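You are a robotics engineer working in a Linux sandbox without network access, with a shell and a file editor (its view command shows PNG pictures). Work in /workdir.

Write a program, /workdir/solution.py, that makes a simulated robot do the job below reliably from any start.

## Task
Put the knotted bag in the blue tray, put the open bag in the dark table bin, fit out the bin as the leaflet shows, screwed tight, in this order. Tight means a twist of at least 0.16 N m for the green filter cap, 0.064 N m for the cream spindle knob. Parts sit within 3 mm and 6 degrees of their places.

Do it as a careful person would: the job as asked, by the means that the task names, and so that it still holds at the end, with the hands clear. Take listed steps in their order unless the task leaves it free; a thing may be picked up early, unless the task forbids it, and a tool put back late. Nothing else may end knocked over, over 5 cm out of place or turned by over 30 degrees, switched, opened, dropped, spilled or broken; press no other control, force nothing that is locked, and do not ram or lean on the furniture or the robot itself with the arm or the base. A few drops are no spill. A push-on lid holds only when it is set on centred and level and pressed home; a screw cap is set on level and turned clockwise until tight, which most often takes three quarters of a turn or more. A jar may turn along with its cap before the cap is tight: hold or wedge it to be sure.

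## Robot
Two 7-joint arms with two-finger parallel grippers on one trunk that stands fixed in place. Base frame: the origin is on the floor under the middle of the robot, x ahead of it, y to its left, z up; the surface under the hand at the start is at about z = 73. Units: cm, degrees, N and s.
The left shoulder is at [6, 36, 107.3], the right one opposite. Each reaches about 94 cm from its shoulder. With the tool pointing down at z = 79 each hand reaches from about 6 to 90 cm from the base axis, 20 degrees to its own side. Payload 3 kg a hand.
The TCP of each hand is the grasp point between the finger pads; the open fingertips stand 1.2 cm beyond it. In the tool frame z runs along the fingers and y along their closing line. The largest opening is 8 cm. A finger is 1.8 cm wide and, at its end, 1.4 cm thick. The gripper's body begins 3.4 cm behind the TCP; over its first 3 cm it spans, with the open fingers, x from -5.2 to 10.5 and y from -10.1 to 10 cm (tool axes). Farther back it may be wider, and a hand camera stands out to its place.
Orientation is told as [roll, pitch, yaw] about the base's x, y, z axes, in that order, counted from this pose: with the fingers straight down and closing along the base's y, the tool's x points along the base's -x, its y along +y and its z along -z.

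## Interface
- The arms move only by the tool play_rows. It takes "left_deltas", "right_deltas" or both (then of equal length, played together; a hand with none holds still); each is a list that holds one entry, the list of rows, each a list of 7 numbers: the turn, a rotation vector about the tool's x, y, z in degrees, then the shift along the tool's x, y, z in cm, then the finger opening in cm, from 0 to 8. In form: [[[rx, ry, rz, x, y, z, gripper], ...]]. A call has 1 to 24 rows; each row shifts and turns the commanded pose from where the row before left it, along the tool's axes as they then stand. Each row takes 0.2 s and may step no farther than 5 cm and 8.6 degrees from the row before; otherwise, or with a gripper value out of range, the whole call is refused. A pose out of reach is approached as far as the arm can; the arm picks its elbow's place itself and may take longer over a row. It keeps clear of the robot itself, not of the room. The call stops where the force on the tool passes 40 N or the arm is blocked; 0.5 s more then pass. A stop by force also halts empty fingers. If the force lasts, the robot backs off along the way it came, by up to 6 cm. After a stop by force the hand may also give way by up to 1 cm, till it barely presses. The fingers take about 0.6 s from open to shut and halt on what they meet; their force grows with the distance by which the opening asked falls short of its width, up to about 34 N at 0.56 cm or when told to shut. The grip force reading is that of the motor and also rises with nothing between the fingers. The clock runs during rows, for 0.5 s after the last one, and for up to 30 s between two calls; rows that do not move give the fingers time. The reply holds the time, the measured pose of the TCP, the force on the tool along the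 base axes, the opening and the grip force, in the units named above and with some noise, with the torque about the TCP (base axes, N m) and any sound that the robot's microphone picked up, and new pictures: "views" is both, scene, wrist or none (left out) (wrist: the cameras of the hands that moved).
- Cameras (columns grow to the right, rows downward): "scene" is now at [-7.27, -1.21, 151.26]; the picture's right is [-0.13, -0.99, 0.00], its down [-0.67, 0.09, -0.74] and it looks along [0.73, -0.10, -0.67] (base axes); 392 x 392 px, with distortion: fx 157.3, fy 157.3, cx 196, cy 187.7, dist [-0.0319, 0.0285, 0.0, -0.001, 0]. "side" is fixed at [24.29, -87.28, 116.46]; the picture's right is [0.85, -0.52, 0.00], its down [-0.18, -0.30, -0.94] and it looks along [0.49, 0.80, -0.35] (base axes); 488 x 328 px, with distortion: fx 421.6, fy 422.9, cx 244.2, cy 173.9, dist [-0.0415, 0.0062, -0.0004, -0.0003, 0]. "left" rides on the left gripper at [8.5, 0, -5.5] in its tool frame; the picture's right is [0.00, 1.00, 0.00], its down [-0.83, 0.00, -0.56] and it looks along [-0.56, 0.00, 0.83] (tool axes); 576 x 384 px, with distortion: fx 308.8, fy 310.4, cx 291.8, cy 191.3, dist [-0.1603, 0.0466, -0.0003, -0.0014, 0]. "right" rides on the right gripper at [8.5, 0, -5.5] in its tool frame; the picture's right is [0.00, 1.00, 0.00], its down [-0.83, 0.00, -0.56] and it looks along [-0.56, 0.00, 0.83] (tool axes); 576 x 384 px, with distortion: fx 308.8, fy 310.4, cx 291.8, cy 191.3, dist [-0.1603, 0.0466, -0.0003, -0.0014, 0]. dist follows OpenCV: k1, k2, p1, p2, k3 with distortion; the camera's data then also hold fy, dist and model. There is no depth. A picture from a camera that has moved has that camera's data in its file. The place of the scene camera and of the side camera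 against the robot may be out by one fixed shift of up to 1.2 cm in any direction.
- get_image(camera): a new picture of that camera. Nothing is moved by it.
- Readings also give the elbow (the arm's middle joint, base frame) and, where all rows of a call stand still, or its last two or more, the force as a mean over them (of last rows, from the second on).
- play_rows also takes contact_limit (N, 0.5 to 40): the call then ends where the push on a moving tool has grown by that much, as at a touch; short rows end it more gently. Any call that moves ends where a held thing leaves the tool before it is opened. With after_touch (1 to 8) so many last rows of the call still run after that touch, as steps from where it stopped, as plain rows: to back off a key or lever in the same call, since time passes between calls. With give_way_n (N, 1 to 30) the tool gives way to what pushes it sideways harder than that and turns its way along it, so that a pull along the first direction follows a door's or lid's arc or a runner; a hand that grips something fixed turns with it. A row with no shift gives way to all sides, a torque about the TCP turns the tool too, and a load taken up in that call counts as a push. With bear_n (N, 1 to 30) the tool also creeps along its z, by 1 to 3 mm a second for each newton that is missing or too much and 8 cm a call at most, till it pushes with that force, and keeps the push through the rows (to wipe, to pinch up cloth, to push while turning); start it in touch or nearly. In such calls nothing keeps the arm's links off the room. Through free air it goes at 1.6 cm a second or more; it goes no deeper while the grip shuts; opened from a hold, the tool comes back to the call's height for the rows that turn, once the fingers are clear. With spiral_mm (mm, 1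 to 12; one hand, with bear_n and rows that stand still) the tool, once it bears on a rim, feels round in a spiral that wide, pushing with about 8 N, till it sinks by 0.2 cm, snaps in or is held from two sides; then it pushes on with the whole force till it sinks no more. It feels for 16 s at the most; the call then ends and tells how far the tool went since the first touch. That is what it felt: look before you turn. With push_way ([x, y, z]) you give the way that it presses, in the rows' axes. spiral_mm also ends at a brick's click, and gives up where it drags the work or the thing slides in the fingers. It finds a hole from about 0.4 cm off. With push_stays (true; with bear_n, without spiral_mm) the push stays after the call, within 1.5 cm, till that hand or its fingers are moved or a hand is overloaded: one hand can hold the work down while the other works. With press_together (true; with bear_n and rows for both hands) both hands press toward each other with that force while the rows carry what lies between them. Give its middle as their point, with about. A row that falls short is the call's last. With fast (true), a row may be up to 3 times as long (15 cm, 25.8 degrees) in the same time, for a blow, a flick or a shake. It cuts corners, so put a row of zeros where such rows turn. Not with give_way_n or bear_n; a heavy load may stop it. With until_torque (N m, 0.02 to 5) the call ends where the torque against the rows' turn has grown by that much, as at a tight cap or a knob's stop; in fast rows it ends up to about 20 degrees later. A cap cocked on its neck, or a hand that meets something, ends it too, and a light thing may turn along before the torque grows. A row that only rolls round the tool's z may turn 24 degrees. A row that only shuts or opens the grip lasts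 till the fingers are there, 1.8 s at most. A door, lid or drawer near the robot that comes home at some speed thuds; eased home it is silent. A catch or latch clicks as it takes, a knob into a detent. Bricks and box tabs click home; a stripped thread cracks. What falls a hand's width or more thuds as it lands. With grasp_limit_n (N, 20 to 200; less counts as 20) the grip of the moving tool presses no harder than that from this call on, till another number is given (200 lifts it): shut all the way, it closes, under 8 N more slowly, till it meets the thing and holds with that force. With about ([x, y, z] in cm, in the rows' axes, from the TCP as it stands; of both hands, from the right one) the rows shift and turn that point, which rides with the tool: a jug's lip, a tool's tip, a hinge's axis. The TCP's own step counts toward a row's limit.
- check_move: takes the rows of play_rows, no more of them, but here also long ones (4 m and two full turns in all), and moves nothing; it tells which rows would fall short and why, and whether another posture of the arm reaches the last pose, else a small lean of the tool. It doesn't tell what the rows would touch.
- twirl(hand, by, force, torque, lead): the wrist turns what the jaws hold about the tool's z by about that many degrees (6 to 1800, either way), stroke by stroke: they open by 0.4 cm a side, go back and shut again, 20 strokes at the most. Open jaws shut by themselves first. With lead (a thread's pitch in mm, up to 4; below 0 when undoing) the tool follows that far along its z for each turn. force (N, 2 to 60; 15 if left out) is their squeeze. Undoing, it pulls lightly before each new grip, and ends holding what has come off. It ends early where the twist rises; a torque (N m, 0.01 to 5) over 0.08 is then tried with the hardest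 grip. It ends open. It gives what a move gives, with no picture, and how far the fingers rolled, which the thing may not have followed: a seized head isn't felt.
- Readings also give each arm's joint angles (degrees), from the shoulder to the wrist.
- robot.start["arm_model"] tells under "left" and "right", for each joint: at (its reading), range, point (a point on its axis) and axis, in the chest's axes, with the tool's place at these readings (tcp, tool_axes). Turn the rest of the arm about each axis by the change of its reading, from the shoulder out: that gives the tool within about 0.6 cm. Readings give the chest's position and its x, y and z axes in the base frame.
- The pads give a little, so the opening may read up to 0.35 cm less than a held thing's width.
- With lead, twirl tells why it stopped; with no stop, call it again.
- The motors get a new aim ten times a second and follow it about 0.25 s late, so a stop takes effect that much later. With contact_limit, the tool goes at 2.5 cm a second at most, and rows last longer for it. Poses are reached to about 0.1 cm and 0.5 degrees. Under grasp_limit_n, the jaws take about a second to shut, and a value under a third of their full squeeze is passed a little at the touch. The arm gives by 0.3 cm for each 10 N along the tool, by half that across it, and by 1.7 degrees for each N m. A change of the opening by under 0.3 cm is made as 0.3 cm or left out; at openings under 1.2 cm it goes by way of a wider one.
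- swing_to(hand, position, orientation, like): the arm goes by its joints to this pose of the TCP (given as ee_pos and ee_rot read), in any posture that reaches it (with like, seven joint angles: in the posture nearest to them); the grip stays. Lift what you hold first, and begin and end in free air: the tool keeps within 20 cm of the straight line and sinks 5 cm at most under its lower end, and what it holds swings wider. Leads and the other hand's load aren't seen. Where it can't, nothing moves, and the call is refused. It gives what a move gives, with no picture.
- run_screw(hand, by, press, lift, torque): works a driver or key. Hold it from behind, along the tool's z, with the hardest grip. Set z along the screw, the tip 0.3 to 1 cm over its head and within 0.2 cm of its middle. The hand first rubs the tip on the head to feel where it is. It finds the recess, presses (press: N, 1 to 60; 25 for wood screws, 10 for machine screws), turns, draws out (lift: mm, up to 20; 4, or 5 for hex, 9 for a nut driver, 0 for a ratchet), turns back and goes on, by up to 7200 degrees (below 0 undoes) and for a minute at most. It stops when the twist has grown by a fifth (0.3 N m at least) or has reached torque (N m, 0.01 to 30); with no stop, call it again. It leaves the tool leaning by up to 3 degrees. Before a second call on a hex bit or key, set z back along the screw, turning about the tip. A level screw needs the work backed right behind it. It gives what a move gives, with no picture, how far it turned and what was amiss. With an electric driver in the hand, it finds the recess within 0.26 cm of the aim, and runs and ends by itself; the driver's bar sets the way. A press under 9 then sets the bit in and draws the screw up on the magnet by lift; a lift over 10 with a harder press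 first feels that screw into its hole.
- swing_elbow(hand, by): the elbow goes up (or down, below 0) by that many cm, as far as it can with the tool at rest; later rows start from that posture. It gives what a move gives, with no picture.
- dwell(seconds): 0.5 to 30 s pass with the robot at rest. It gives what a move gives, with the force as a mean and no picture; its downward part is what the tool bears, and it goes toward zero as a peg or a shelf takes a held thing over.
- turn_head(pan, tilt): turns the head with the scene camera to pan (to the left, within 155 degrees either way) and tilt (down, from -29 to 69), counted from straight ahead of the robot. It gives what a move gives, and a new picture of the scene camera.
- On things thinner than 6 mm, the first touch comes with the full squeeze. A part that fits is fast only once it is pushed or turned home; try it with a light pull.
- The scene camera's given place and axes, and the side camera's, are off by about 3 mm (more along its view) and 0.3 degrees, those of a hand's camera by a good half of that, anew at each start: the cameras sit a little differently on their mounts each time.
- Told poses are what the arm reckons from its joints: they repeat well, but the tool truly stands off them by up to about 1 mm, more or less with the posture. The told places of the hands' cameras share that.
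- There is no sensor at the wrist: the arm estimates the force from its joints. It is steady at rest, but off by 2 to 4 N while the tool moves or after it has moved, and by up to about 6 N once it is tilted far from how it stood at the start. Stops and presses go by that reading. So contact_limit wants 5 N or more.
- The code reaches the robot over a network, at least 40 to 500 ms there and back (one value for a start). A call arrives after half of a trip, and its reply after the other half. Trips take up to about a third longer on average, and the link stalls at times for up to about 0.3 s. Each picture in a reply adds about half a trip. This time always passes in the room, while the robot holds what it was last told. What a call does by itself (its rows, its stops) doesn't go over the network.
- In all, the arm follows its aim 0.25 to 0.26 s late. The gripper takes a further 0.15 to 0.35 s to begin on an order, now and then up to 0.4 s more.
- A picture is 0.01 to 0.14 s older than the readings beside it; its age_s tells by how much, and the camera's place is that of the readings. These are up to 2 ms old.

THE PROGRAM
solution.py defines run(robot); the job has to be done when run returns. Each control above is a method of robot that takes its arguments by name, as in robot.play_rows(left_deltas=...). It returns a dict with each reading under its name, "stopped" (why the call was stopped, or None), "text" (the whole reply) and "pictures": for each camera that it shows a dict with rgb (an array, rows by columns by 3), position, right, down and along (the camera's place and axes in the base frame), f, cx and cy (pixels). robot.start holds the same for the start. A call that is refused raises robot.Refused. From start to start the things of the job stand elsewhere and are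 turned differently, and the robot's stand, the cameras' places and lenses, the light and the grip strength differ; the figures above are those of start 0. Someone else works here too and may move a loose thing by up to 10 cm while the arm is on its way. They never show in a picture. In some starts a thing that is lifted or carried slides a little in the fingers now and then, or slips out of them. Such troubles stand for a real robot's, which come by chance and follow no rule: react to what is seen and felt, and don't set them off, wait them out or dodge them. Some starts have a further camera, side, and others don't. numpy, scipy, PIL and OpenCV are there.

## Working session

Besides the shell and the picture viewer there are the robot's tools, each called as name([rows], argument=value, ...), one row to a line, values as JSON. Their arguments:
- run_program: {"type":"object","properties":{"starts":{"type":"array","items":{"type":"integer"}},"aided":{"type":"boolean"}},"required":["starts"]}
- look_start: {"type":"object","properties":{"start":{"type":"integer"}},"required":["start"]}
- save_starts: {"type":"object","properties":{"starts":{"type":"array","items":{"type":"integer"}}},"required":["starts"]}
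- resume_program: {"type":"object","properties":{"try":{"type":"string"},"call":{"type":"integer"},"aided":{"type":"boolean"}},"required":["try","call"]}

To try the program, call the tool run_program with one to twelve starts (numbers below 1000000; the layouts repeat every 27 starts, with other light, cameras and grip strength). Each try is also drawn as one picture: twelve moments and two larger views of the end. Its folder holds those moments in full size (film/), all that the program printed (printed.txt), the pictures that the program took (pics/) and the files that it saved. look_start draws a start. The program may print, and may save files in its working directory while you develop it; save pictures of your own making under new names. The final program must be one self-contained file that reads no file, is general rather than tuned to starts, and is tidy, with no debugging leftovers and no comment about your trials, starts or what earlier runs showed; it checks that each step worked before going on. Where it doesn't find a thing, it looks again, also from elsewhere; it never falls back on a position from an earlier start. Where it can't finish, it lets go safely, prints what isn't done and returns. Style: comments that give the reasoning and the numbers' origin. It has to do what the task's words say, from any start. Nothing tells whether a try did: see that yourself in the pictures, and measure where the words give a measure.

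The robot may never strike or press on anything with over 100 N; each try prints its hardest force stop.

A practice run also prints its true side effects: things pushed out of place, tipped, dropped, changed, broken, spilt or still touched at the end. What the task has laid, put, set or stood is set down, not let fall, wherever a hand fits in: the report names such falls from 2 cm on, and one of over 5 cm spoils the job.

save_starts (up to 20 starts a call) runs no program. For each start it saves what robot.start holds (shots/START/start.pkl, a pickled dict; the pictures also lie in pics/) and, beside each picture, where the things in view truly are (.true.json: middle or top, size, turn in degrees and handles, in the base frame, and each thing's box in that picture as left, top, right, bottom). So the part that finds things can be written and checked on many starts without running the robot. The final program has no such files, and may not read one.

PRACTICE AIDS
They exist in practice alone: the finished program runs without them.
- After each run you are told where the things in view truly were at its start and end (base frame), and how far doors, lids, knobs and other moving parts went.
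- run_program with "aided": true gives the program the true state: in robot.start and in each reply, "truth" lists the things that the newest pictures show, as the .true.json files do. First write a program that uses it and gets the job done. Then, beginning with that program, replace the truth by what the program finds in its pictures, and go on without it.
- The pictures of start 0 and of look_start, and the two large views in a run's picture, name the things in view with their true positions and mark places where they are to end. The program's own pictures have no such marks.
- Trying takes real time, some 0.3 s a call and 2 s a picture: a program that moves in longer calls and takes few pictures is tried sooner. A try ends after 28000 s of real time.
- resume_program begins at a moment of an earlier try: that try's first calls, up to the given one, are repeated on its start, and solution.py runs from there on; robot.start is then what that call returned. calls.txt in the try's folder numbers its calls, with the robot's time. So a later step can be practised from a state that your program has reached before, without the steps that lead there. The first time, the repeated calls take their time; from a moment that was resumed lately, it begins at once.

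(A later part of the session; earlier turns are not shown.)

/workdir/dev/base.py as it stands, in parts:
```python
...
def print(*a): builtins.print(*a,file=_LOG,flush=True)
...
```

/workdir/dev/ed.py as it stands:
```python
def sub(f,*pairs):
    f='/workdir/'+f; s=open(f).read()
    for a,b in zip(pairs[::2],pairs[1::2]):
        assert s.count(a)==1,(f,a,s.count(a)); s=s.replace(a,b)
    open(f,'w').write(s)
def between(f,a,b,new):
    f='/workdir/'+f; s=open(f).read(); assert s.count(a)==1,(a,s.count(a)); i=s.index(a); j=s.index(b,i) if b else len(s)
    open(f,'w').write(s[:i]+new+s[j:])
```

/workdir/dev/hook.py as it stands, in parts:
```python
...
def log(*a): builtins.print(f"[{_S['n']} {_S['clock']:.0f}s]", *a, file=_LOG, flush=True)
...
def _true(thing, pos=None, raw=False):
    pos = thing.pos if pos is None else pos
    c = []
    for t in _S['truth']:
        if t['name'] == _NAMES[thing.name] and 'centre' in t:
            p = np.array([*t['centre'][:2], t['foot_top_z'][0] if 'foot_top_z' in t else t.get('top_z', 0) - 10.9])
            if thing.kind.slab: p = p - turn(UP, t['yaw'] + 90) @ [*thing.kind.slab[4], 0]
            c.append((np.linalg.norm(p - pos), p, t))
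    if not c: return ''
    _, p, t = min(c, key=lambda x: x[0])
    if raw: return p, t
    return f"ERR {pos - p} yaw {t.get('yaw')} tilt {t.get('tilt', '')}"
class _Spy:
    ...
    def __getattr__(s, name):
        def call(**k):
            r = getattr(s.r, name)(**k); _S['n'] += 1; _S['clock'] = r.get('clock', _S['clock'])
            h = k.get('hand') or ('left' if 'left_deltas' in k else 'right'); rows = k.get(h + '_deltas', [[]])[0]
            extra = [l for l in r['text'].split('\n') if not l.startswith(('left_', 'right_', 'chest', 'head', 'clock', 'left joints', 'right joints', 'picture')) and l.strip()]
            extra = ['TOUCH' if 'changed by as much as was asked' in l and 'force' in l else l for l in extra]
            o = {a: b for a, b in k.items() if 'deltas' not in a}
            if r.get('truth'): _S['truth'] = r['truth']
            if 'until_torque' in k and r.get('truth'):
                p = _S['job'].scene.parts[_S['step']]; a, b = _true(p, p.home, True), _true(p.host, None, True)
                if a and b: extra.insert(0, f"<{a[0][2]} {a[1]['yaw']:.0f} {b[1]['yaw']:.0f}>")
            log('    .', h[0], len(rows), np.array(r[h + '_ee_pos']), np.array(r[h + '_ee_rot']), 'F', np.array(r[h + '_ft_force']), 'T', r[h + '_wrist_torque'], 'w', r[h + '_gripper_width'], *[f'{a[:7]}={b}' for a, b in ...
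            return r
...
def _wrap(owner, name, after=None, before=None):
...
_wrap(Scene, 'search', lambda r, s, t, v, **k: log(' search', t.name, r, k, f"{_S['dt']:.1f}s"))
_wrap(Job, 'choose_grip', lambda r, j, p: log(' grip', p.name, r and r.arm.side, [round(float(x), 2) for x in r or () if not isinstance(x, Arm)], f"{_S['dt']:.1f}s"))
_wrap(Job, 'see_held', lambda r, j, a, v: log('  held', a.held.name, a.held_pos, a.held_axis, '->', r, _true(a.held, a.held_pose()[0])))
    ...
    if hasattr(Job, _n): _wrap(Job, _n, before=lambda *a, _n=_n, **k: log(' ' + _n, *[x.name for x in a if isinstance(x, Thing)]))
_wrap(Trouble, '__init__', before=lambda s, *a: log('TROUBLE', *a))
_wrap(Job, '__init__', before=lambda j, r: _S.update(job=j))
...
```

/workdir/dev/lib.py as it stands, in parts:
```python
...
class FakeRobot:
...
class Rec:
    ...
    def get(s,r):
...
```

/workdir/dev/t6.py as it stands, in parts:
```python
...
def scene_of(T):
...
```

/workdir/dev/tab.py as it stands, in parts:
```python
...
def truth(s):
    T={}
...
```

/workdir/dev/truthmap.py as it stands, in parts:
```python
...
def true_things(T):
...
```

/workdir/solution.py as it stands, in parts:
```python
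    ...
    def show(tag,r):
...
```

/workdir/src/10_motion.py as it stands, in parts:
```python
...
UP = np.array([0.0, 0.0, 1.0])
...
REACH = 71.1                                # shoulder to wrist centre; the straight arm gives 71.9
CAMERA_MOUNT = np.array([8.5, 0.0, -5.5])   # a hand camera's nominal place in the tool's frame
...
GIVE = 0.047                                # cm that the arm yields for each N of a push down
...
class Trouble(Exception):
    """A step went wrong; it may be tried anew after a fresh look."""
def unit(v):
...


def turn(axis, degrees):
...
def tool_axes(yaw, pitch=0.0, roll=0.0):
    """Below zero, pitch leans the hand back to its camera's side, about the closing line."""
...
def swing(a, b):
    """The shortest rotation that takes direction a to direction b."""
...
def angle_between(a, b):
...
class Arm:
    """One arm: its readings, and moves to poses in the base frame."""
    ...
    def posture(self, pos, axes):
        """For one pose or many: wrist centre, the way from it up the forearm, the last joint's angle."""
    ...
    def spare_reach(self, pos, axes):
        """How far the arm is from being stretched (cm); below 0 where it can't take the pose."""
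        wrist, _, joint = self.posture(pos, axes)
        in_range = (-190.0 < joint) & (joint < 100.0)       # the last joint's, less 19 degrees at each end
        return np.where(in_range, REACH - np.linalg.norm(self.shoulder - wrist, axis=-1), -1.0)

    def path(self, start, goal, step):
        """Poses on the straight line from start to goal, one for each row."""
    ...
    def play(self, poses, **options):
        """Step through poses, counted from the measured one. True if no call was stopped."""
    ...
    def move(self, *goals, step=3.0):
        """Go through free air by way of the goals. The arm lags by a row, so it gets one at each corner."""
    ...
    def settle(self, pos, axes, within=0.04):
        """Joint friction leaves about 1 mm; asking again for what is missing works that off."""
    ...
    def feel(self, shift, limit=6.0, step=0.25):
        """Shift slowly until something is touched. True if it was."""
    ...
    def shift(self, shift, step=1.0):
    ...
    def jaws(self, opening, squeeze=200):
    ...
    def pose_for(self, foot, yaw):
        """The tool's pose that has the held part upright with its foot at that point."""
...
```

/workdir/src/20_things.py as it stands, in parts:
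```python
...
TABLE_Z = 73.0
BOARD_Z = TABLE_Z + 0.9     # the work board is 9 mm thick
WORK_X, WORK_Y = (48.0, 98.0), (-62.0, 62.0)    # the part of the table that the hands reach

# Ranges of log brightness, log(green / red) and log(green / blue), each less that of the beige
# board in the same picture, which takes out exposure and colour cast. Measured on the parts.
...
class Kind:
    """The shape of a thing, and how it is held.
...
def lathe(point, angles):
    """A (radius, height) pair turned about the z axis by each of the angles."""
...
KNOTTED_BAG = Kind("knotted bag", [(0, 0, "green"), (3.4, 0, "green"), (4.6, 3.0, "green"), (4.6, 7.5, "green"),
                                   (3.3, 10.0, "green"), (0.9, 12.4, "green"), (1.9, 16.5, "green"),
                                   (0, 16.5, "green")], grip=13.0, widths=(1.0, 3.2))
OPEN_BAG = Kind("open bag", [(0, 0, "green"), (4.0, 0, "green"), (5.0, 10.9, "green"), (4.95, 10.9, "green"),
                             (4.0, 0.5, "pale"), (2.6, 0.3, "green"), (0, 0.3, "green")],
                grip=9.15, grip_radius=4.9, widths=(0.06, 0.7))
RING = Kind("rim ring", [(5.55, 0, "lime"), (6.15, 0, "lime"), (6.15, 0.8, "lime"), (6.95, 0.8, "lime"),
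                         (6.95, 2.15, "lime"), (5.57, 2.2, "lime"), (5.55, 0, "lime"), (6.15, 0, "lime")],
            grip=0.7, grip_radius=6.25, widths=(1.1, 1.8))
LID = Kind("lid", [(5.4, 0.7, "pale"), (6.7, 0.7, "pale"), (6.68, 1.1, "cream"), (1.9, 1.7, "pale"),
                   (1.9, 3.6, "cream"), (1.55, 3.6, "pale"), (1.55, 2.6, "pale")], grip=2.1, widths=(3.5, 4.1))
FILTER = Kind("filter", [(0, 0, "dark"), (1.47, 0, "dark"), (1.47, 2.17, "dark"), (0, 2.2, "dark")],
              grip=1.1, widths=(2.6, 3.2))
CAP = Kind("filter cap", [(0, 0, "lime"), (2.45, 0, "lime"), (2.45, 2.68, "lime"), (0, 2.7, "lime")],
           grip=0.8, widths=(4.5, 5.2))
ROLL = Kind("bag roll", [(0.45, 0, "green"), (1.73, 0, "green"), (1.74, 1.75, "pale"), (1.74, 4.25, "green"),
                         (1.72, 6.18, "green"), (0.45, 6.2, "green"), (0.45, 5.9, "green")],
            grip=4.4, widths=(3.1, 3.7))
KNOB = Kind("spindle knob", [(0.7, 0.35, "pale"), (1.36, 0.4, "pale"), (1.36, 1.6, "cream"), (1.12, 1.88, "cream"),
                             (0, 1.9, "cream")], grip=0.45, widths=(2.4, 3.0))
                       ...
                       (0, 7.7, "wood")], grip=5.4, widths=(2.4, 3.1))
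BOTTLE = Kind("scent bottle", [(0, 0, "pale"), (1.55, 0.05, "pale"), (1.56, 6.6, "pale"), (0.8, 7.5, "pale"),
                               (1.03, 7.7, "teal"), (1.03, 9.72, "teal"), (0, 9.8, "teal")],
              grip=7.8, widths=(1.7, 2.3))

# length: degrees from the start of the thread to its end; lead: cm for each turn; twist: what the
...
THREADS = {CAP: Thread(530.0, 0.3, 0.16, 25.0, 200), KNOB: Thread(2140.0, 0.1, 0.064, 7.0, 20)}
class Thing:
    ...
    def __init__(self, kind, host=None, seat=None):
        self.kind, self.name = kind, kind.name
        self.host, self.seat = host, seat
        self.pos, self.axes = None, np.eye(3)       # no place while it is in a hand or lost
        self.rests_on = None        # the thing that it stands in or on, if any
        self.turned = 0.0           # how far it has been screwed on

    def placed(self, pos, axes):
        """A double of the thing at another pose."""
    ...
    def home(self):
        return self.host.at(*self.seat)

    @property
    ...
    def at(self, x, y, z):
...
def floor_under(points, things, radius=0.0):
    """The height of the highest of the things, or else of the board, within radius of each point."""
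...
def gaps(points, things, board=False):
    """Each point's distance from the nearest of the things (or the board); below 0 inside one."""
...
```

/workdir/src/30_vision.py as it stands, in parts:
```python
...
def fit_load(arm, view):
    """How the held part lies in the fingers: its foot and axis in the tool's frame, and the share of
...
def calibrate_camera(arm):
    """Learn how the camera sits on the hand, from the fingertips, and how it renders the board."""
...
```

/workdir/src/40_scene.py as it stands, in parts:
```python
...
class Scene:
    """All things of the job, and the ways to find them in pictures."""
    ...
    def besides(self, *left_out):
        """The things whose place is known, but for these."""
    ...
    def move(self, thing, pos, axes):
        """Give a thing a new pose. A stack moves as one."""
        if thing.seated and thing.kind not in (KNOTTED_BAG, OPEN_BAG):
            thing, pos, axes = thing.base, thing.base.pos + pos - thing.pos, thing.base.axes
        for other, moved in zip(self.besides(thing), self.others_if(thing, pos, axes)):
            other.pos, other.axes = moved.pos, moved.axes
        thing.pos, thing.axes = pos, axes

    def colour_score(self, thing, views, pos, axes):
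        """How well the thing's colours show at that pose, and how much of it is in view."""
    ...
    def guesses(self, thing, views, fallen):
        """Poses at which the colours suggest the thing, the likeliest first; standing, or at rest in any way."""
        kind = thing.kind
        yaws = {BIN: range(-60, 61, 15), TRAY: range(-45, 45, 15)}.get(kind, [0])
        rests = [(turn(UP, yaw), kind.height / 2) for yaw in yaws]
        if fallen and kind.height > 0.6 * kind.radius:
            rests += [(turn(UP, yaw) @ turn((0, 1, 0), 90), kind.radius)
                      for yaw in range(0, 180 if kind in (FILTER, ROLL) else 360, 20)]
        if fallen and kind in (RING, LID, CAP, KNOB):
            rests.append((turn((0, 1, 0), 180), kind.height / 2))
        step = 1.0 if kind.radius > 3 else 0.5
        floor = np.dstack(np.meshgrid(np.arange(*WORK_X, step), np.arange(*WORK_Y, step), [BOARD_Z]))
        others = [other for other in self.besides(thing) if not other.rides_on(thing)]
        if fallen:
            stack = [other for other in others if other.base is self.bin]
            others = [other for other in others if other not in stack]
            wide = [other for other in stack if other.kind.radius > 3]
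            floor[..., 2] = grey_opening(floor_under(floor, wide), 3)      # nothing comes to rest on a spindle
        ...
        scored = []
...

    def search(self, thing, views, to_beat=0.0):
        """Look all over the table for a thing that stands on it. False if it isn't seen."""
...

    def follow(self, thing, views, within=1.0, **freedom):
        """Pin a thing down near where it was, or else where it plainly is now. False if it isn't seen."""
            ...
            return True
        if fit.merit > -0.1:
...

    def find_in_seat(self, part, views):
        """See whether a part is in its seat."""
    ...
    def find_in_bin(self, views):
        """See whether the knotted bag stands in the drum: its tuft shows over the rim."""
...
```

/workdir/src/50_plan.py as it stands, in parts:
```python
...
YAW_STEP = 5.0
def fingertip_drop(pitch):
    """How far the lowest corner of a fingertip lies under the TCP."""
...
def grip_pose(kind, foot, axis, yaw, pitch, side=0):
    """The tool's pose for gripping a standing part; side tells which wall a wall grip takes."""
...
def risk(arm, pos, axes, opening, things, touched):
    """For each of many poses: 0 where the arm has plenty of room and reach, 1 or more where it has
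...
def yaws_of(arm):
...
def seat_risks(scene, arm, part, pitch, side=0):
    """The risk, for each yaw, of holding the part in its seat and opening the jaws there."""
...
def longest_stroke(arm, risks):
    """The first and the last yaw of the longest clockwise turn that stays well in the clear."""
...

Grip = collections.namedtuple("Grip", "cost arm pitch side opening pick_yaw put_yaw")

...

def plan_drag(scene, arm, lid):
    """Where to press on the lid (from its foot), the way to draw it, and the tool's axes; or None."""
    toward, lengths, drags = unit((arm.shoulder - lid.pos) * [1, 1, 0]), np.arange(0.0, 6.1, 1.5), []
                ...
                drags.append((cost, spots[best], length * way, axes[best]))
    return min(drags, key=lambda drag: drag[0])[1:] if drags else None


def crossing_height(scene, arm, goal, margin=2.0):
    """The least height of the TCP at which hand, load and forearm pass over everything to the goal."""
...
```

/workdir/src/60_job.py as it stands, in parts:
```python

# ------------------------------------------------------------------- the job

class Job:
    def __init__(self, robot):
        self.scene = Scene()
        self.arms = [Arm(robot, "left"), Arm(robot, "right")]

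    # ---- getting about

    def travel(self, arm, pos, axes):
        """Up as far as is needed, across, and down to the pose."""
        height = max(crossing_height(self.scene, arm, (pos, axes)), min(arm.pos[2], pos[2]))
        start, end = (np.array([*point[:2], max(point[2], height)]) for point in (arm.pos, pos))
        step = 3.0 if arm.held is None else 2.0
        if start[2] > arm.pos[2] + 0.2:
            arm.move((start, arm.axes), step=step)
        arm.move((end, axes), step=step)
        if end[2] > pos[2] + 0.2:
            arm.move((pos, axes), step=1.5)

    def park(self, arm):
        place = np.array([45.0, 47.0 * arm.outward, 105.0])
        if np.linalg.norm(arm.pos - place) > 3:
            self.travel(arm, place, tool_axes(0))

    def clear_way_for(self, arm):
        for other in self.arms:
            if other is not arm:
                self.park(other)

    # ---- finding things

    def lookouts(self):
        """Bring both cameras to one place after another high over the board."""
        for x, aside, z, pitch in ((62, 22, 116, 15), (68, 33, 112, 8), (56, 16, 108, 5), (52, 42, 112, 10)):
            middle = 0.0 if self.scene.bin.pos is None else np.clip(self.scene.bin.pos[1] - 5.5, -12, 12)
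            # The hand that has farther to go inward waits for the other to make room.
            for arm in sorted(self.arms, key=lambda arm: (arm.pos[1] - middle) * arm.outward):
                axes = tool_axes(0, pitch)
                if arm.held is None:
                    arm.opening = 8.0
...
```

```bash
cd /workdir; python - <<'E'
exec(open('dev/ed.py').read())
sub('src/10_motion.py',
'''        wrist, _, joint = self.posture(pos, axes)
        in_range = (-190.0 < joint) & (joint < 100.0)       # the last joint's, less 19 degrees at each end
        return np.where(in_range, REACH''','''        wrist, forearm, joint = self.posture(pos, axes)
        in_range = (-190.0 < joint) & (joint < 100.0)       # the last joint's, less 19 degrees at each end
        bent = (forearm * axes[..., 2]).sum(axis=-1) > -0.96        # a straight wrist would flip over
        return np.where(in_range & bent, REACH''')
sub('src/20_things.py',
'''        return self.host.at(*self.seat)
''','''        """Where its foot belongs; for a screwed part, at the depth that it has reached on the thread."""
        thread = THREADS.get(self.kind)
        rest = thread.lead * max(thread.length - self.turned, 0) / 360 if thread else 0.0
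        return self.host.at(*self.seat) + rest * UP
''',
'''        self.turned = 0.0           # how far it has been screwed on
''','''        self.turned = 0.0           # how far it has been screwed on
        self.askew = kind is RING   # it may lean: the ring can lie over the board's edge, and so can what fell
''',
'''BOTTLE = Kind(''','''BAGS = (KNOTTED_BAG, OPEN_BAG)
REVERSIBLE = (FILTER, ROLL)     # the same at both ends
BOTTLE = Kind(''')
s=open('src/20_things.py').read()
blk='''BAGS = (KNOTTED_BAG, OPEN_BAG)
REVERSIBLE = (FILTER, ROLL)     # the same at both ends
'''
s=s.replace(blk,'').replace("widths=(1.7, 2.3))\n","widths=(1.7, 2.3))\n"+blk); open('src/20_things.py','w').write(s)
s=open('src/40_scene.py').read().replace("(KNOTTED_BAG, OPEN_BAG)","BAGS").replace("(FILTER, ROLL)","REVERSIBLE"); open('src/40_scene.py','w').write(s)
sub('src/40_scene.py','''    def follow(self''','''    def make_out(self, part, views):
        """Tell from close pictures where and how a part lies that may have fallen. False if it isn't seen."""
        fits, tried = [], collections.Counter()
        for foot, axes in self.guesses(part, views, fallen=True):
            tried[round(axes[2, 2])] += 1       # a few of each: upright, on its side, upside down
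            if tried[round(axes[2, 2])] <= (2 if round(axes[2, 2]) else 6):
                fits += [self.fit(part, views, foot + drop * UP, axes, 1.0, height=0.5, tilt=8.0)
                         for drop in (0.0, TABLE_Z - BOARD_Z)]
        best = max(fits, key=lambda fit: fit.merit, default=None)
        if best is None or best.merit <= 0:
            return False
        part.pos, part.axes, part.rests_on, part.askew = best.pos, best.axes, None, True
        return True

    def follow(self''')
between('src/50_plan.py','Grip = collections','def plan_drag','''# pos and axes: the tool's pose in the part's frame; pitch and yaw: the tool's at the seat.
Grip = collections.namedtuple("Grip", "cost arm opening pos axes pitch yaw")


def cheapest(plans):
    return min((plan for plan in plans if plan and np.isfinite(plan[0])), key=lambda plan: plan[0], default=None)


def plan_grip(scene, arm, part):
    """The best way for this arm to take a standing part and set it in its seat, or None.

    The parts are round, so the yaw may differ between taking and setting; the pitch may not.
    """
    kind, yaws, grips = part.kind, yaws_of(arm), []
    turning = 0.0006 * np.abs(yaws[:, None] - yaws) + 0.0003 * np.abs(yaws[:, None] - arm.angles(arm.axes)[0])
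    for pitch, side in itertools.product(range(-40, 31, 5), (-1, 1) if kind.grip_radius else (0,)):
        put = seat_risks(scene, arm, part, pitch, side)
        if kind in THREADS:
            first, last = longest_stroke(arm, put)
            put = np.where((np.abs(yaws - first + 1) < YAW_STEP / 2) & (first > last), 40.0 / (first - last + 1), np.inf)
        if put.min() > 4:
            continue
        pos, axes = grip_pose(kind, part.pos, part.axes[:, 2], yaws, pitch, side)
        for spare in (2.6, 1.2):
            opening = kind.widths[1] + spare
            pick = risk(arm, pos, axes, opening, scene.besides(), [part, part.rests_on, part.base])
            costs = pick[:, None] + put + turning + 0.006 * abs(pitch) + 0.1 * (2.6 - spare)
            i, j = np.unravel_index(costs.argmin(), costs.shape)
            grips.append(Grip(costs[i, j], arm, opening, (pos[i] - part.pos) @ part.axes, part.axes.T @ axes[i],
                              pitch, yaws[j]))
    return cheapest(grips)


def plan_set_down(scene, arm, part, foot, axis):
    """Where on the board to leave a part that is held so (in the tool's frame): (cost, pos, axes) or None.

    Best is upright. The hand can't lean far enough for half a turn at once, so second best is on
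    its side, in a way that lets the next grip stand it up.
    """
    kind, others, plans = part.kind, scene.besides(part), []
    spots = np.array([(x, y, BOARD_Z) for x in np.arange(*FREE_X, 3.0) for y in np.arange(*FREE_Y, 3.0)])
    space = gaps(spots, others) - max(kind.radius, kind.height / 2)
    worth = np.minimum(space, 7.0) - 0.15 * np.linalg.norm(spots - arm.shoulder, axis=1)
    spots = spots[[i for i in np.argsort(-worth) if space[i] > 1.0][:6]]
    body = foot + kind.hull @ swing(UP, axis).T
    opening, yaws = kind.widths[1] + 0.8, yaws_of(arm)[::4]
    upright = -np.degrees(np.arctan2(-axis[0], -axis[2]))
    for rest, cost, next_pitch in ((0, 0.0, None), (90, 4.0, 45), (-90, 4.5, -28), (180, 8.0, 45)):
        # A squat part drops onto its foot from a good deal short of upright.
        for short in (0, -8, 8, -16, 16) if kind.height < 2 * kind.radius else (0, -5, 5):
            pitch = (upright + rest + short + 180) % 360 - 180
            if -50 < pitch < 62 and len(spots):
                axes = np.tile(tool_axes(yaws, pitch), (len(spots), 1, 1))
                pos = np.repeat(spots, len(yaws), axis=0) - axes @ body.mean(axis=0) * [1, 1, 0]
                pos[:, 2] += max(-(body @ axes[0, 2]).min(), fingertip_drop(pitch) + 0.1)
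                risks = risk(arm, pos, axes, opening, others, ())
                if next_pitch:
                    risks += 0.3 * risk(arm, pos + 0.3 * UP, tool_axes(np.tile(yaws, len(spots)), next_pitch),
                                        opening, others, ())
                plans.append((cost + 0.04 * abs(short) + risks.min(), pos[risks.argmin()], axes[risks.argmin()]))
    return cheapest(plans)


def plan_rescue(scene, arm, part):
    """A grip on a part that lies over or is hemmed in, from which it can be set down better; or None."""
    kind, grips = part.kind, []
    ends = [(part.pos, part.axes[:, 2])] + [(part.at(0, 0, kind.height), -part.axes[:, 2])] * (kind in REVERSIBLE)
    floor = (part.pos + kind.hull @ part.axes.T)[:, 2].min()
    for (foot, axis), pitch, side in itertools.product(ends, (-45, -38, -30, -15, 0, 20, 38, 46, 52, 58),
                                                       (-1, 1) if kind.grip_radius else (0,)):
        # The closing line has to be level and square to the part's axis.
        bearing = np.degrees(np.arctan2(axis[1], axis[0]))
        for yaws in [yaws_of(arm)] if abs(axis[2]) > 0.97 else [[bearing], [bearing + 180]]:
            axes = tool_axes(yaws, pitch)
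            pos = foot + (kind.grip + 1.3) * axis + side * kind.grip_radius * axes[..., 1]
            pos[:, 2] = np.maximum(pos[:, 2], floor + fingertip_drop(pitch) + 0.3)
            risks = np.array([risk(arm, pos, axes, kind.widths[1] + spare, scene.besides(part), ()) - 0.1 * spare
                              for spare in (2.0, 0.8)])
            wide, best = np.unravel_index(risks.argmin(), risks.shape)
            pos, axes = pos[best], axes[best]
            if np.isfinite(risks.min()) and (put := plan_set_down(scene, arm, part, (foot - pos) @ axes, axis @ axes)):
                grips.append(Grip(risks.min() + put[0], arm, kind.widths[1] + (2.0, 0.8)[wide],
                                  (pos - part.pos) @ part.axes, part.axes.T @ axes, None, None))
    return cheapest(grips)


''')
sub('src/50_plan.py',"    return min(drags, key=lambda drag: drag[0])[1:] if drags else None","    return cheapest(drags)",
'''"""Where to press on the lid (from its foot), the way to draw it, and the tool's axes; or None."""''','''"""The cost, where to press on the lid (from its foot), the way to draw it and the tool's axes; or None."""''')
sub('src/20_things.py',"# the part of the table that the hands reach\n","# the part of the table that the hands reach\nFREE_X, FREE_Y = (63.0, 82.0), (-34.0, 30.0)    # the middle of it, well inside the board's edges\n")
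open('src/60_job.py','w').write('''

# ------------------------------------------------------------------- the job

ATTEMPTS = 5


class Job:
    def __init__(self, robot):
        self.scene = Scene()
        self.arms = [Arm(robot, "left"), Arm(robot, "right")]
        self.arm = self.arms[0]     # the one at work

    # ---- getting about

    def travel(self, arm, pos, axes):
        """Up as far as is needed, across, and down to the pose."""
        height = max(crossing_height(self.scene, arm, (pos, axes)), min(arm.pos[2], pos[2]))
        corners = [(np.r_[end[:2], height], turned) for end, turned in ((arm.pos, arm.axes), (pos, axes))
                   if height > end[2] + 0.2]
        arm.move(*corners, (pos, axes), step=2.5 if arm.held else 3.5)

    def descend(self, pos, axes):
        """Go the last stretch slowly, ready to stop."""
        arm = self.arm
        if not arm.play(arm.path((arm.pos, arm.axes), (pos, axes), 0.5), contact_limit=8.0):
            raise Trouble(f"the {arm.side} hand met something on its way down")

    def park(self, arm):
        place = np.array([45.0, 47.0 * arm.outward, 105.0])
        if np.linalg.norm(arm.pos - place) > 3:
            self.travel(arm, place, tool_axes(0))

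    def use(self, arm):
        """Let this arm work, with the other one out of its way."""
        self.park(next(other for other in self.arms if other is not arm))
        self.arm = arm

    # ---- finding things

    def look(self, arm):
        """Take a picture, and notice in it whether a held part has slid in the fingers."""
        view = arm.look()
        if arm.held:
            kind = arm.held.kind
            foot, axis, found = fit_load(arm, view)
            top = foot - arm.held_pos + max(kind.height, kind.radius) * (axis - arm.held_axis)
            if found > 0.4 and max(np.linalg.norm(foot - arm.held_pos), np.linalg.norm(top)) > 0.3:
                arm.held_pos, arm.held_axis = foot, axis
            view.in_hand = [arm.load]
        return view

    def lookouts(self):
        """Bring both cameras to one place after another high over the board, and yield their views."""
        for x, aside, z, pitch in ((62, 22, 116, 15), (68, 33, 112, 8), (56, 16, 108, 5), (52, 42, 112, 10)):
            middle = 0.0 if self.scene.bin.pos is None else np.clip(self.scene.bin.pos[1] - 5.5, -12, 12)
            # The hand that has farther to go inward waits for the other to make room.
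            for arm in sorted(self.arms, key=lambda arm: (arm.pos[1] - middle) * arm.outward):
                axes = tool_axes(0, pitch)
                arm.opening = arm.opening if arm.held else 8.0
                self.travel(arm, np.array([x, middle + aside * arm.outward, z]) - axes @ CAMERA_MOUNT, axes)
                if not arm.board_hue.any():
                    calibrate_camera(arm)
            yield [self.look(arm) for arm in self.arms]

    def survey(self, wanted, views=()):
        """Find things from above, from two places and more if need be; then look closely for the rest."""
        views, missing = list(views), list(wanted)
        for count, pair in enumerate(self.lookouts()):
            views += pair
            if count and not (missing := [thing for thing in missing if not self.find(thing, views)]):
                break
        for thing in missing:
            if thing.host is None or self.arm.held:
                raise Trouble(f"the {thing.name} is not to be seen")
            self.hunt(thing, views, [] if thing.pos is None else [thing.middle])
        return views

    def find(self, thing, views):
        """Find a thing in these views, where it was or standing elsewhere."""
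        scene = self.scene
        if thing is scene.knotted_bag and scene.bin.pos is not None and scene.find_in_bin(views):
            return True
        return scene.search(thing, views) if thing.pos is None else scene.follow(thing, views)

    def close_views(self, spot, least_height):
        """Two pictures of a spot from different sides, as near as the room allows."""
        scene, views = self.scene, []
        self.use(self.arms[int(spot[1] < scene.bin.pos[1] + 2.0)])
        arm = self.arm
        arm.opening = 8.0
        yaws, heights, pitches = (grid.ravel() for grid in np.meshgrid(
            yaws_of(arm)[::3], least_height + np.arange(0.0, 20.0, 4.0), (-10.0, 10.0)))
        axes = tool_axes(yaws, pitches)
        # The spot is to lie 22 degrees off the tool's axis: in the picture and clear of the fingers.
        sight = axes @ [-0.37, 0.0, 0.93]
        eyes = spot + sight * ((heights + 5.5) / sight[:, 2])[:, None]
        pos = eyes - axes @ CAMERA_MOUNT
        blocked = gaps(np.linspace(spot + 1.5 * UP, eyes, 12), scene.besides()).min(axis=0) < 0
        costs = (risk(arm, pos - 2.0 * UP, axes, 8.0, scene.besides(), ()) + 0.05 * heights + 3.0 * blocked
                 + np.where(arm.spare_reach(pos, axes) < 0.5, np.inf, 0.0))
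        for _ in range(2):
            best = (costs + 0.002 * np.abs(yaws - arm.angles(arm.axes)[0])).argmin()
            if np.isfinite(costs[best]):
                self.travel(arm, pos[best], axes[best])
                views.append(arm.look())
                costs = costs + 2.0 * (np.cos(np.radians(yaws - yaws[best])) > 0.3)
        return views

    def hunt(self, part, views, spots):
        """Find a part that may have fallen: go and look at these spots, then wherever its colours show."""
        scene, kind, visited = self.scene, part.kind, []
        part.pos = part.rests_on = None
        due = all(earlier.seated for earlier in scene.parts[:scene.parts.index(part)])
        suspects = [part.placed(*guess).middle for guess in scene.guesses(part, views, fallen=True)]
        for spot in suspects[:1] + spots + suspects[1:]:
            if len(visited) < 6 and all(np.linalg.norm(spot - other) > 4.0 for other in visited):
                visited.append(spot)
                close = self.close_views(spot, max(kind.height, 2 * kind.radius, 5.0) + 4.0)
                if close and (due and scene.find_in_seat(part, close) or scene.make_out(part, close)):
                    return
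        raise Trouble(f"the {part.name} is not to be seen")

    def notice_changes(self, view, *known):
        """Find the loose things anew that are in this view no longer where they were."""
        for thing in self.scene.besides(*known):
            if thing.rests_on is None and not thing.askew:
                score, share = self.scene.colour_score(thing, [view], thing.pos, thing.axes)
                if share > 0.7 and score < 0.3 and not self.find(thing, [view]):
                    raise Trouble(f"the {thing.name} is no longer where it was")

    # ---- taking a part

    def arms_for(self, part):
        """Both arms, first the one on the side of the bin where the part and its seat are."""
        on_left = part.pos[1] + part.home[1] > 2 * self.scene.bin.pos[1]
        return self.arms if on_left else self.arms[::-1]

    def choose_grip(self, part):
        """A grip that takes the part to its seat, else one from which it can be set down better."""
        planners = [plan_grip] * bool(part.tilt < 35) + [plan_rescue]
        return next((grip for planner, arm in itertools.product(planners, self.arms_for(part))
                     if (grip := planner(self.scene, arm, part))), None)

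    def pin_down(self, part, views):
        """See exactly where the part is. True if that is about where it was thought to be."""
        scene, before = self.scene, part.placed(part.pos, part.axes)
        if part is scene.knotted_bag and part.rests_on is scene.bin:
            seen = scene.follow(scene.bin, views[-1:]) and scene.find_in_bin(views[:1])
        else:
            freedom = {"height": 0.5, "tilt": 6.0} if part.askew else {"height": 0.15}
            seen = scene.follow(part, views[-1:], **freedom)
            if seen and len(views) > 1 and np.linalg.norm(part.pos - before.pos) < 0.7:
                scene.follow(part, views, 0.4, **freedom)
        if not seen:
            raise Trouble(f"the {part.name} is no longer where it was")
        return np.linalg.norm(part.middle - before.middle) < 1.0 and angle_between(part.axes, before.axes) < 10

    def draw_nearer(self, lid, spot, way, axes):
        """Slide the lid toward the robot with the fingertips on its near side."""
        arm = self.arm
        arm.opening = 8.0
        self.travel(arm, lid.pos + spot + 12.0 * UP, axes)
        if self.pin_down(lid, [arm.look()]):
            arm.opening = 0.0
            self.descend(lid.pos + spot + 0.8 * UP, axes)
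            if not arm.feel(-1.6 * UP):
                raise Trouble(f"the fingertips do not meet the {lid.name}")
            arm.shift(-7.0 * GIVE * UP)
            arm.shift(way, step=0.5)
            arm.shift((2.0 + 7.0 * GIVE) * UP)
            lid.pos = lid.pos + way

    def come_down_on(self, part, grip):
        """Bring the open jaws round the part, looking twice on the way. False if it has moved meanwhile."""
        arm, kind = self.arm, part.kind

        def pose(lift):
            way = part.axes[:, 2] if part.tilt < 35 else UP
            return part.at(*grip.pos) + min(lift, 4.0) * way + max(lift - 4.0, 0.0) * UP, part.axes @ grip.axes

        arm.opening = 8.0
        self.travel(arm, *pose(max(8.0, BOARD_Z + 13.0 - pose(0.0)[0][2])))
        views = [arm.look()]
        if not self.pin_down(part, views):
            return False
        self.notice_changes(views[0], part)
        arm.opening = grip.opening
        self.descend(*pose(1.0 + (kind.height - kind.grip if part.tilt < 35 else kind.radius + 1.3)))
        if not self.pin_down(part, views + [arm.look()]):
            return False
        self.descend(*pose(0.0))
        arm.settle(*pose(0.0), within=0.08)
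        return True

    def take(self, part):
        """Grip the part. Returns the grip."""
        scene, kind = self.scene, part.kind
        for _ in range(8):
            grip = self.choose_grip(part)
            hard = kind is LID and part.tilt < 4 and (grip is None or grip.cost > 0.8)
            if hard and (drag := plan_drag(scene, self.arms_for(part)[0], part)):
                self.use(self.arms_for(part)[0])
                self.draw_nearer(part, *drag[1:])
                continue
            if grip is None:
                raise Trouble(f"no grip on the {part.name} is free and in reach")
            self.use(grip.arm)
            if self.come_down_on(part, grip):
                break
        else:
            raise Trouble(f"the {part.name} is never where it was last seen")
        arm = self.arm
        arm.jaws(0.0)
        if not kind.widths[0] < arm.width < kind.widths[1]:
            raise Trouble(f"the jaws closed to {arm.width:.1f} cm on the {part.name}")
        # The jaws centre the part and set it square between them.
        arm.held, arm.held_pos = part, (part.pos - arm.pos) @ arm.axes
        arm.held_pos[1] = -grip.pos @ grip.axes[:, 1]
        arm.held_axis = unit(part.axes[:, 2] @ arm.axes * [1, 0, 1])
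        if not part.seated:
            part.pos = part.rests_on = None
        return grip

    # ---- setting a part down

    def let_go(self, by=1.0):
        self.arm.held = None
        self.arm.jaws(min(self.arm.width + by, 8.0))

    def set_aside(self):
        """Set the held part on a free spot of the board, upright if the grip allows it."""
        arm, part = self.arm, self.arm.held
        plan = plan_set_down(self.scene, arm, part, arm.held_pos, arm.held_axis)
        if plan is None:
            raise Trouble(f"there is no room to set the {part.name} down")
        self.travel(arm, plan[1] + 3.0 * UP, plan[2])
        self.look(arm)
        arm.feel(-4.5 * UP)
        load = arm.load
        self.let_go()
        part.pos, part.axes = load.pos, load.axes
        arm.move((arm.pos + (part.kind.radius + 4.0) * UP, arm.axes), step=1.5)
        # It drops onto the face that is nearest to level.
        axis = load.axes[:, 2]
        axis = unit(axis * [1, 1, 0]) if abs(axis[2]) < 0.7 else np.sign(axis[2]) * UP
        height = part.kind.height / 2
        part.pos = np.r_[load.middle[:2], BOARD_Z + (height if axis[2] else part.kind.radius)] - height * axis
        part.axes, part.askew = swing(UP, axis), bool(axis[2] < 1)

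    def sight_seat(self, yaw):
        """Hover with the part short of its seat and then over it, and pin the seat down.

        Returns how far above the seat the rim is on which the part would land if it missed.
        """
        scene, arm, part = self.scene, self.arm, self.arm.held
        kind, host = part.kind, part.host
        stack = [thing for thing in scene.besides() if thing.base is host.base]
        rim = floor_under(part.home, stack, kind.radius) - part.home[2]
        # Set back from the camera, the part doesn't hide the seat; one held by its wall is aside anyway.
        back = (0.0 if kind.grip_radius else min(kind.radius, 3.0)) * tool_axes(yaw)[:, 0]
        for _ in range(4):
            before, views = part.home, []
            for offset in ((rim + 5.0) * UP - back, (rim + 1.2) * UP):
                pose = arm.pose_for(part.home + offset, yaw)
                if views:
                    self.descend(*pose)
                else:
                    self.travel(arm, *pose)
                views.append(self.look(arm))
                if not scene.follow(host, views, 1.0 / len(views), height=0.15) and not self.find(host.base, views[-1:]):
                    self.survey([host.base])
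                    break
                if np.linalg.norm(part.home - before) > 1.5:
                    break
            else:
                return rim
        raise Trouble(f"the {host.name} is never where it was last seen")

    def insert(self, yaw):
        """Lower the part into its seat. Where it lands on the rim, try again a little to each side.

        The seats have about a millimetre of play, and the bin would slide if the part were rubbed about on it.
        """
        arm, part = self.arm, self.arm.held
        rim = self.sight_seat(yaw)
        tries = np.vstack([lathe((radius, rim + 0.35), np.linspace(0, 2 * np.pi, count, endpoint=False))
                           for radius, count in ((0.0, 1), (0.11, 6), (0.22, 11))])
        for offset in tries:
            arm.settle(*arm.pose_for(part.home + offset, yaw))
            arm.feel(-(rim + 1.0) * UP)
            if arm.load.pos[2] - part.home[2] < rim - 0.3:
                arm.feel(-(arm.load.pos[2] - part.home[2] + 1.4) * UP, limit=22.0 if part.kind in (RING, LID) else 12.0)
                if arm.load.pos[2] - part.home[2] < 0.3:
                    return
            arm.shift((part.home[2] + offset[2] - arm.load.pos[2]) * UP, step=0.5)
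        raise Trouble(f"the {part.name} does not go into its seat")

    def lower_bag(self, yaw):
        arm, bag = self.arm, self.arm.held
        if bag.kind is KNOTTED_BAG:
            rim = self.sight_seat(yaw)
            arm.feel(-(rim + 2.2) * UP)
            if abs(arm.load.pos[2] - bag.home[2]) > 2.0:
                raise Trouble(f"the {bag.name} does not reach the floor of the {bag.host.name}")
            return self.let_go(by=4.0)
        # The open bag hangs a little toward the pinch. The fingers widen upward, so at the end the
        # pinch goes inward to pass the rim; the film yields.
        side = np.sign(arm.held_pos[1])
        arm.held_pos[1] = 4.4 * side
        self.sight_seat(yaw)
        for pinch, height in ((4.4, 4.5), (3.0, 0.2)):
            arm.held_pos[1] = pinch * side
            self.descend(*arm.pose_for(bag.home + height * UP, yaw))
        self.let_go()

    # ---- screwing

    def stroke(self, part, by, press, shut=True, pieces=1):
        """Turn the hand clockwise about the part's axis. Returns the torque read after each piece of the way."""
        arm, thread, torques = self.arm, THREADS[part.kind], []
        options = {"bear_n": press, "push_way": [float(v) for v in -arm.axes[2]]} if press else {}
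        if shut and not arm.held:
            arm.jaws(0.0, thread.squeeze)
            if not part.kind.widths[0] < arm.width < part.kind.widths[1]:
                raise Trouble(f"the jaws closed to {arm.width:.1f} cm on the {part.name}")
            arm.held = part
        angles = np.linspace(0, by / pieces, int(by / pieces / 8.0) + 2)[1:]
        for piece in range(pieces):
            lever = (arm.pos - part.pos) * [1, 1, 0]
            poses = [(arm.pos - lever + turn(UP, -a) @ lever, turn(UP, -a) @ arm.axes) for a in angles]
            rest = [(arm.pos, arm.axes)] * (3 if press and not piece else 0)     # time for the push to build up
            if not arm.play(rest + poses, **options):
                raise Trouble(f"the hand was stopped while turning the {part.name} ({arm.stopped})")
            torques.append(arm.torque[2])
        if press:
            arm.shift(press * GIVE * UP)
        return torques

    def screw(self, part, pitch):
        """Run the part down its thread, stroke by stroke, until it bears the twist that the task asks."""
        arm, thread = self.arm, THREADS[part.kind]
        first, last = longest_stroke(arm, seat_risks(self.scene, arm, part, pitch))
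        self.scene.move(part, arm.load.pos, np.eye(3))      # the fingers know its place better than the camera

        def go_back(yaw):
            arm.held, arm.opening = None, part.kind.widths[1] + 0.7
            arm.play([(arm.pos, arm.axes)] + arm.path((arm.pos, arm.axes), grip_pose(part.kind, part.home, UP, yaw, pitch), 1.0))

        go_back(first)
        while part.turned < thread.length + 720 and first > last:
            # A light push starts the thread.
            self.stroke(part, first - last, thread.press if part.kind is CAP or part.turned < 120 else 0.0)
            part.turned += first - last
            go_back(first)
            if part.turned > thread.length:
                # The torque reading has an offset that changes with the posture, so the same slow turn
                # is made with open and with shut jaws. The pads slip over the part in jerks; the peaks count.
                way = min(first - last, 30.0)
                idle = self.stroke(part, way, 0.0, shut=False, pieces=6)
                go_back(first)
                loaded = self.stroke(part, way, thread.press * (part.kind is CAP), pieces=6)
                part.turned += way
                if np.mean(np.sort(loaded)[-3:] - np.sort(idle)[-3:]) > thread.twist + 0.1:
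                    return
                go_back(first)
        part.turned = 0.0
        raise Trouble(f"the {part.name} does not get tight")

    # ---- the steps

    def fit(self, part):
        """Bring one part to its seat, fasten it, and see that it is there."""
        scene, screwed = self.scene, part.kind in THREADS
        if part.seated and not screwed:
            return
        for _ in range(4):
            grip = self.take(part)
            if grip.yaw is not None:
                break
            self.set_aside()
        else:
            raise Trouble(f"the {part.name} can't be stood up")
        arm = self.arm
        if part.kind in BAGS:
            self.lower_bag(grip.yaw)
        else:
            if not part.seated:
                self.insert(grip.yaw)
            part.pos, part.axes, part.rests_on = part.home, np.eye(3), part.host
            if screwed:
                self.screw(part, grip.pitch)
            self.let_go()
        arm.shift(4.0 * UP)
        arm.opening = 8.0
        arm.move((arm.pos + 4.0 * UP, arm.axes))
        views = [arm.look()]
        scene.follow(part.host, views, 0.6)
        if not scene.find_in_seat(part, views):
            raise Trouble(f"the {part.name} does not show in its place")

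    def free_hand(self):
        """Get the working hand empty and clear, without dropping anything."""
        arm = self.arm
        if arm.held and not arm.held.seated:
            return self.set_aside()
        if arm.force[2] > 8.0:
            arm.shift(arm.force[2] * GIVE * UP)
        self.let_go()
        arm.shift(np.clip(104.0 - arm.pos[2], 0.0, 10.0) * UP, step=1.5)

    def recover(self, part):
        """After a trouble, find out anew where everything is."""
        scene = self.scene
        self.free_hand()
        under_hand = np.r_[self.arm.pos[:2], floor_under(self.arm.pos, scene.besides())]
        spot = under_hand if part.pos is None else part.middle
        views = self.survey([thing for thing in scene.things if thing is not part and not thing.seated])
        if not (part is scene.knotted_bag and scene.find_in_bin(views)):
            self.hunt(part, views, [spot, part.home])

    def run(self):
        """Do the steps in order. Returns the parts that are not done."""
        parts = self.scene.parts
        try:
            self.survey(self.scene.things)
        except Trouble as trouble:
            print(f"Cannot begin: {trouble}.")
            return parts
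        for index, part in enumerate(parts):
            for attempt in range(ATTEMPTS):
                try:
                    if attempt:
                        self.recover(part)
                    self.fit(part)
                    break
                except Trouble as trouble:
                    print(f"Trouble with the {part.name}: {trouble}.")
            else:
                return parts[index:]
        return []

    def withdraw(self):
        try:
            if self.arm.held:
                self.free_hand()
            for arm in self.arms:
                self.park(arm)
        except Trouble as trouble:
            print(f"Could not withdraw: {trouble}.")


def run(robot):
    job = Job(robot)
    left_over = job.run()
    job.withdraw()
    print("Not done: " + ", ".join(part.name for part in left_over) if left_over else "All parts are in place.")
''')
between('dev/hook.py',"_wrap(Job, 'choose_grip'","_wrap(Trouble",'''_wrap(Scene, 'make_out', lambda r, s, t, v: log(' make_out', t.name, r, t.pos, t.axes[:, 2], f"{_S['dt']:.1f}s", r and _true(t)))
_wrap(Job, 'choose_grip', lambda r, j, p: log(' grip', p.name, r and (r.arm.side, round(float(r.cost), 2), r.opening, r.arm.angles(p.axes @ r.axes).round(), r.pitch, r.yaw and float(r.yaw)), f"{_S['dt']:.1f}s"))
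def _held(r, a, v):
    q = _true(a.held, a.load.pos, True)
    log('  held', a.held.name, 'd', r[0] - a.held_pos, f"tilt {np.degrees(np.cross(a.held_axis, r[1])[1]):.1f} found {r[2]:.2f}", *(('TRUE d', (q[0] - a.load.pos) @ a.axes, q[1].get('tilt')) if q else ()))
_wrap(globals(), 'fit_load', _held)
_wrap(Job, 'fit', before=lambda j, p: (log('STEP', p.name), _S.update(step=j.scene.parts.index(p))))
_wrap(Job, 'stroke', lambda r, j, p, *a, **k: k.get('pieces') and log('  torques', p.name, p.turned, r))
_wrap(Job, 'insert', lambda r, j, y: log('  inserted', j.arm.held.name, 'off', j.arm.load.pos - j.arm.held.home, 'feels', _S['feel']), before=lambda *a: _S.update(feel=0))
_wrap(Arm, 'feel', before=lambda *a, **k: _S.update(feel=_S.get('feel', 0) + 1))
for _n in ('survey', 'hunt', 'sight_seat', 'screw', 'recover', 'set_aside', 'draw_nearer'):
    _wrap(Job, _n, before=lambda *a, _n=_n, **k: log(' ' + _n, *[x.name for x in a if isinstance(x, Thing)]))
_wrap(Job, 'let_go', before=lambda *a, **k: log(' leave '))
''')
sub('dev/hook.py',"if 'until_torque' in k and r.get('truth'):","if 'until_torque' in k and r.get('truth') and 0:",
"""    pos = thing.pos if pos is None else pos
""","""    pos = thing.pos if pos is None else pos
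    if pos is None: return ''
""")
open('dev/short.py','w').write('''
THREADS[KNOB] = THREADS[KNOB]._replace(twist=-1)
_screw0 = Job.screw
def _screw(s, p, pitch):
    if p.kind is KNOB:
        t = THREADS[KNOB]; THREADS[KNOB] = t._replace(length=130.); p.seat = (*p.seat[:2], 8.6)
        try: return _screw0(s, p, pitch)
        finally: THREADS[KNOB] = t; p.turned = 3000
    return _screw0(s, p, pitch)
Job.screw = _screw
''')
E
sh dev/build.sh dev/hook.py dev/short.py; python -m pyflakes solution.py 2>&1 | head; cd dev; cat > t15.py <<'E'
# rescue planner on synthetic falls
from t6 import *
rng=np.random.default_rng(0)
st=pickle.load(open('/workdir/shots/12/start.pkl','rb'))
for i in (4,5,6,8,10,11):
  for trial in range(3):
    j=Job(FakeRobot(st)); j.scene=sc=scene_of(true_things(truth(12)))
    for p in sc.parts[:i]: p.pos,p.axes,p.rests_on=p.home,np.eye(3),p.host
    p=sc.parts[i]; k=p.kind; inv=k in(CAP,KNOB) and trial==0
    p.axes=turn(UP,rng.uniform(0,360))@turn((0,1,0),180 if inv else 90); p.pos=np.r_[p.pos[:2],BOARD_Z+(k.height/2 if inv else k.radius)]-p.axes[:,2]*k.height/2
    o=p.name; t0=time.time()
    for _ in range(4):
        g=j.choose_grip(p)
        if g is None: o+=' NONE'; break
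        if g.yaw is not None: o+=' ok'; break
        foot,axis=-g.pos@g.axes,g.axes[2]; c,pos,ax=plan_set_down(sc,g.arm,p,foot,axis)
        o+=f' | {g.arm.side[0]} {g.cost:.1f} {g.arm.angles(p.axes@g.axes)[:2].round()}>{pos.round()}{g.arm.angles(ax)[:2].round()}'
        a=ax@axis; m=pos+ax@foot+a*k.height/2; a=unit(a*[1,1,0]) if abs(a[2])<.7 else np.sign(a[2])*UP
        p.pos=np.r_[m[:2],BOARD_Z+(k.height/2 if a[2] else k.radius)]-k.height/2*a; p.axes=swing(UP,a)
    print(o,f'{time.time()-t0:.0f}s')
E
python t15.py
```

```text
1593 solution.py
python3.13: No module named pyflakes
filter | r 5.0 [49. 20.]>[ 66. -21.  75.][110.  20.] | r 4.1 [110.  20.]>[ 66. -21.  75.][110.  20.] | r 4.1 [110.  20.]>[ 66. -21.  75.][110.  20.] | r 4.1 [110.  20.]>[ 66. -21.  75.][110.  20.] 15s
filter | r 1.2 [ 97. -15.]>[ 62. -18.  76.][-50.   1.] | r 1.3 [130. -15.]>[63. 17. 77.][190.  59.] ok 13s
filter | r 4.4 [195.   0.]>[ 66. -21.  75.][110.   0.] | r 4.1 [110.  20.]>[ 66. -21.  75.][110.  20.] | r 4.1 [110.  20.]>[ 66. -21.  75.][110.  20.] | r 4.1 [110.  20.]>[ 66. -21.  75.][110.  20.] 16s
filter cap | r 4.8 [185.  46.]>[ 66. -22.  77.][170. -36.] | r 3.9 [170.   0.]>[ 62. -28.  76.][150.   0.] | r 0.7 [150.  46.]>[ 66. -22.  77.][110. -28.] ok 15s
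filter cap | r 6.3 [113.  52.]>[ 66. -23.  76.][110.  44.] | r 0.8 [110. -30.]>[ 63. -19.  77.][-90.  44.] ok 7s
filter cap | r 4.0 [-31.   0.]>[ 62. -28.  76.][150.   0.] | r 0.7 [150.  46.]>[ 66. -22.  77.][110. -28.] ok 7s
bag roll | r 0.0 [218.  46.]>[ 63. -19.  80.][ 50. -44.] ok 5s
bag roll | r -0.0 [ 83. -30.]>[ 63. -25.  80.][150.  60.] ok 8s
bag roll | r 0.0 [196.  46.]>[ 63. -19.  80.][ 50. -44.] ok 7s
spindle knob | r 4.8 [190.  46.]>[ 64. -22.  76.][190. -28.] | r 0.8 [190.  46.]>[ 63. -22.  76.][ 50. -28.] ok 8s
spindle knob | r 4.9 [114.  46.]>[ 64. -22.  75.][190.  46.] | r 0.8 [190. -30.]>[ 63. -22.  76.][170.  44.] ok 6s
spindle knob | r 3.9 [  1. -15.]>[ 62. -22.  75.][190. -15.] | r 0.8 [190.  46.]>[ 63. -22.  76.][ 50. -28.] ok 7s
brush | r 4.1 [-51. -15.]>[ 61. -25.  76.][190. -15.] | r -0.1 [190.  46.]>[ 63. -28.  81.][-10. -44.] ok 8s
brush | r 4.6 [192.  46.]>[ 64. -27.  76.][110.  46.] | r -0.1 [110. -30.]>[ 63. -28.  81.][170.  60.] ok 7s
brush | r -0.1 [ 83. -30.]>[ 63. -28.  81.][170.  60.] ok 4s
scent bottle | r 0.5 [63. 38.]>[ 63. -34.  83.][ 10. -47.] ok 5s
scent bottle | r 3.8 [-49.   0.]>[ 60. -35.  75.][190.   0.] | r 0.0 [190.  46.]>[ 63. -34.  83.][ 50. -44.] ok 8s
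scent bottle | r 0.1 [195.  46.]>[ 63. -34.  83.][ 50. -44.] ok 3s
```

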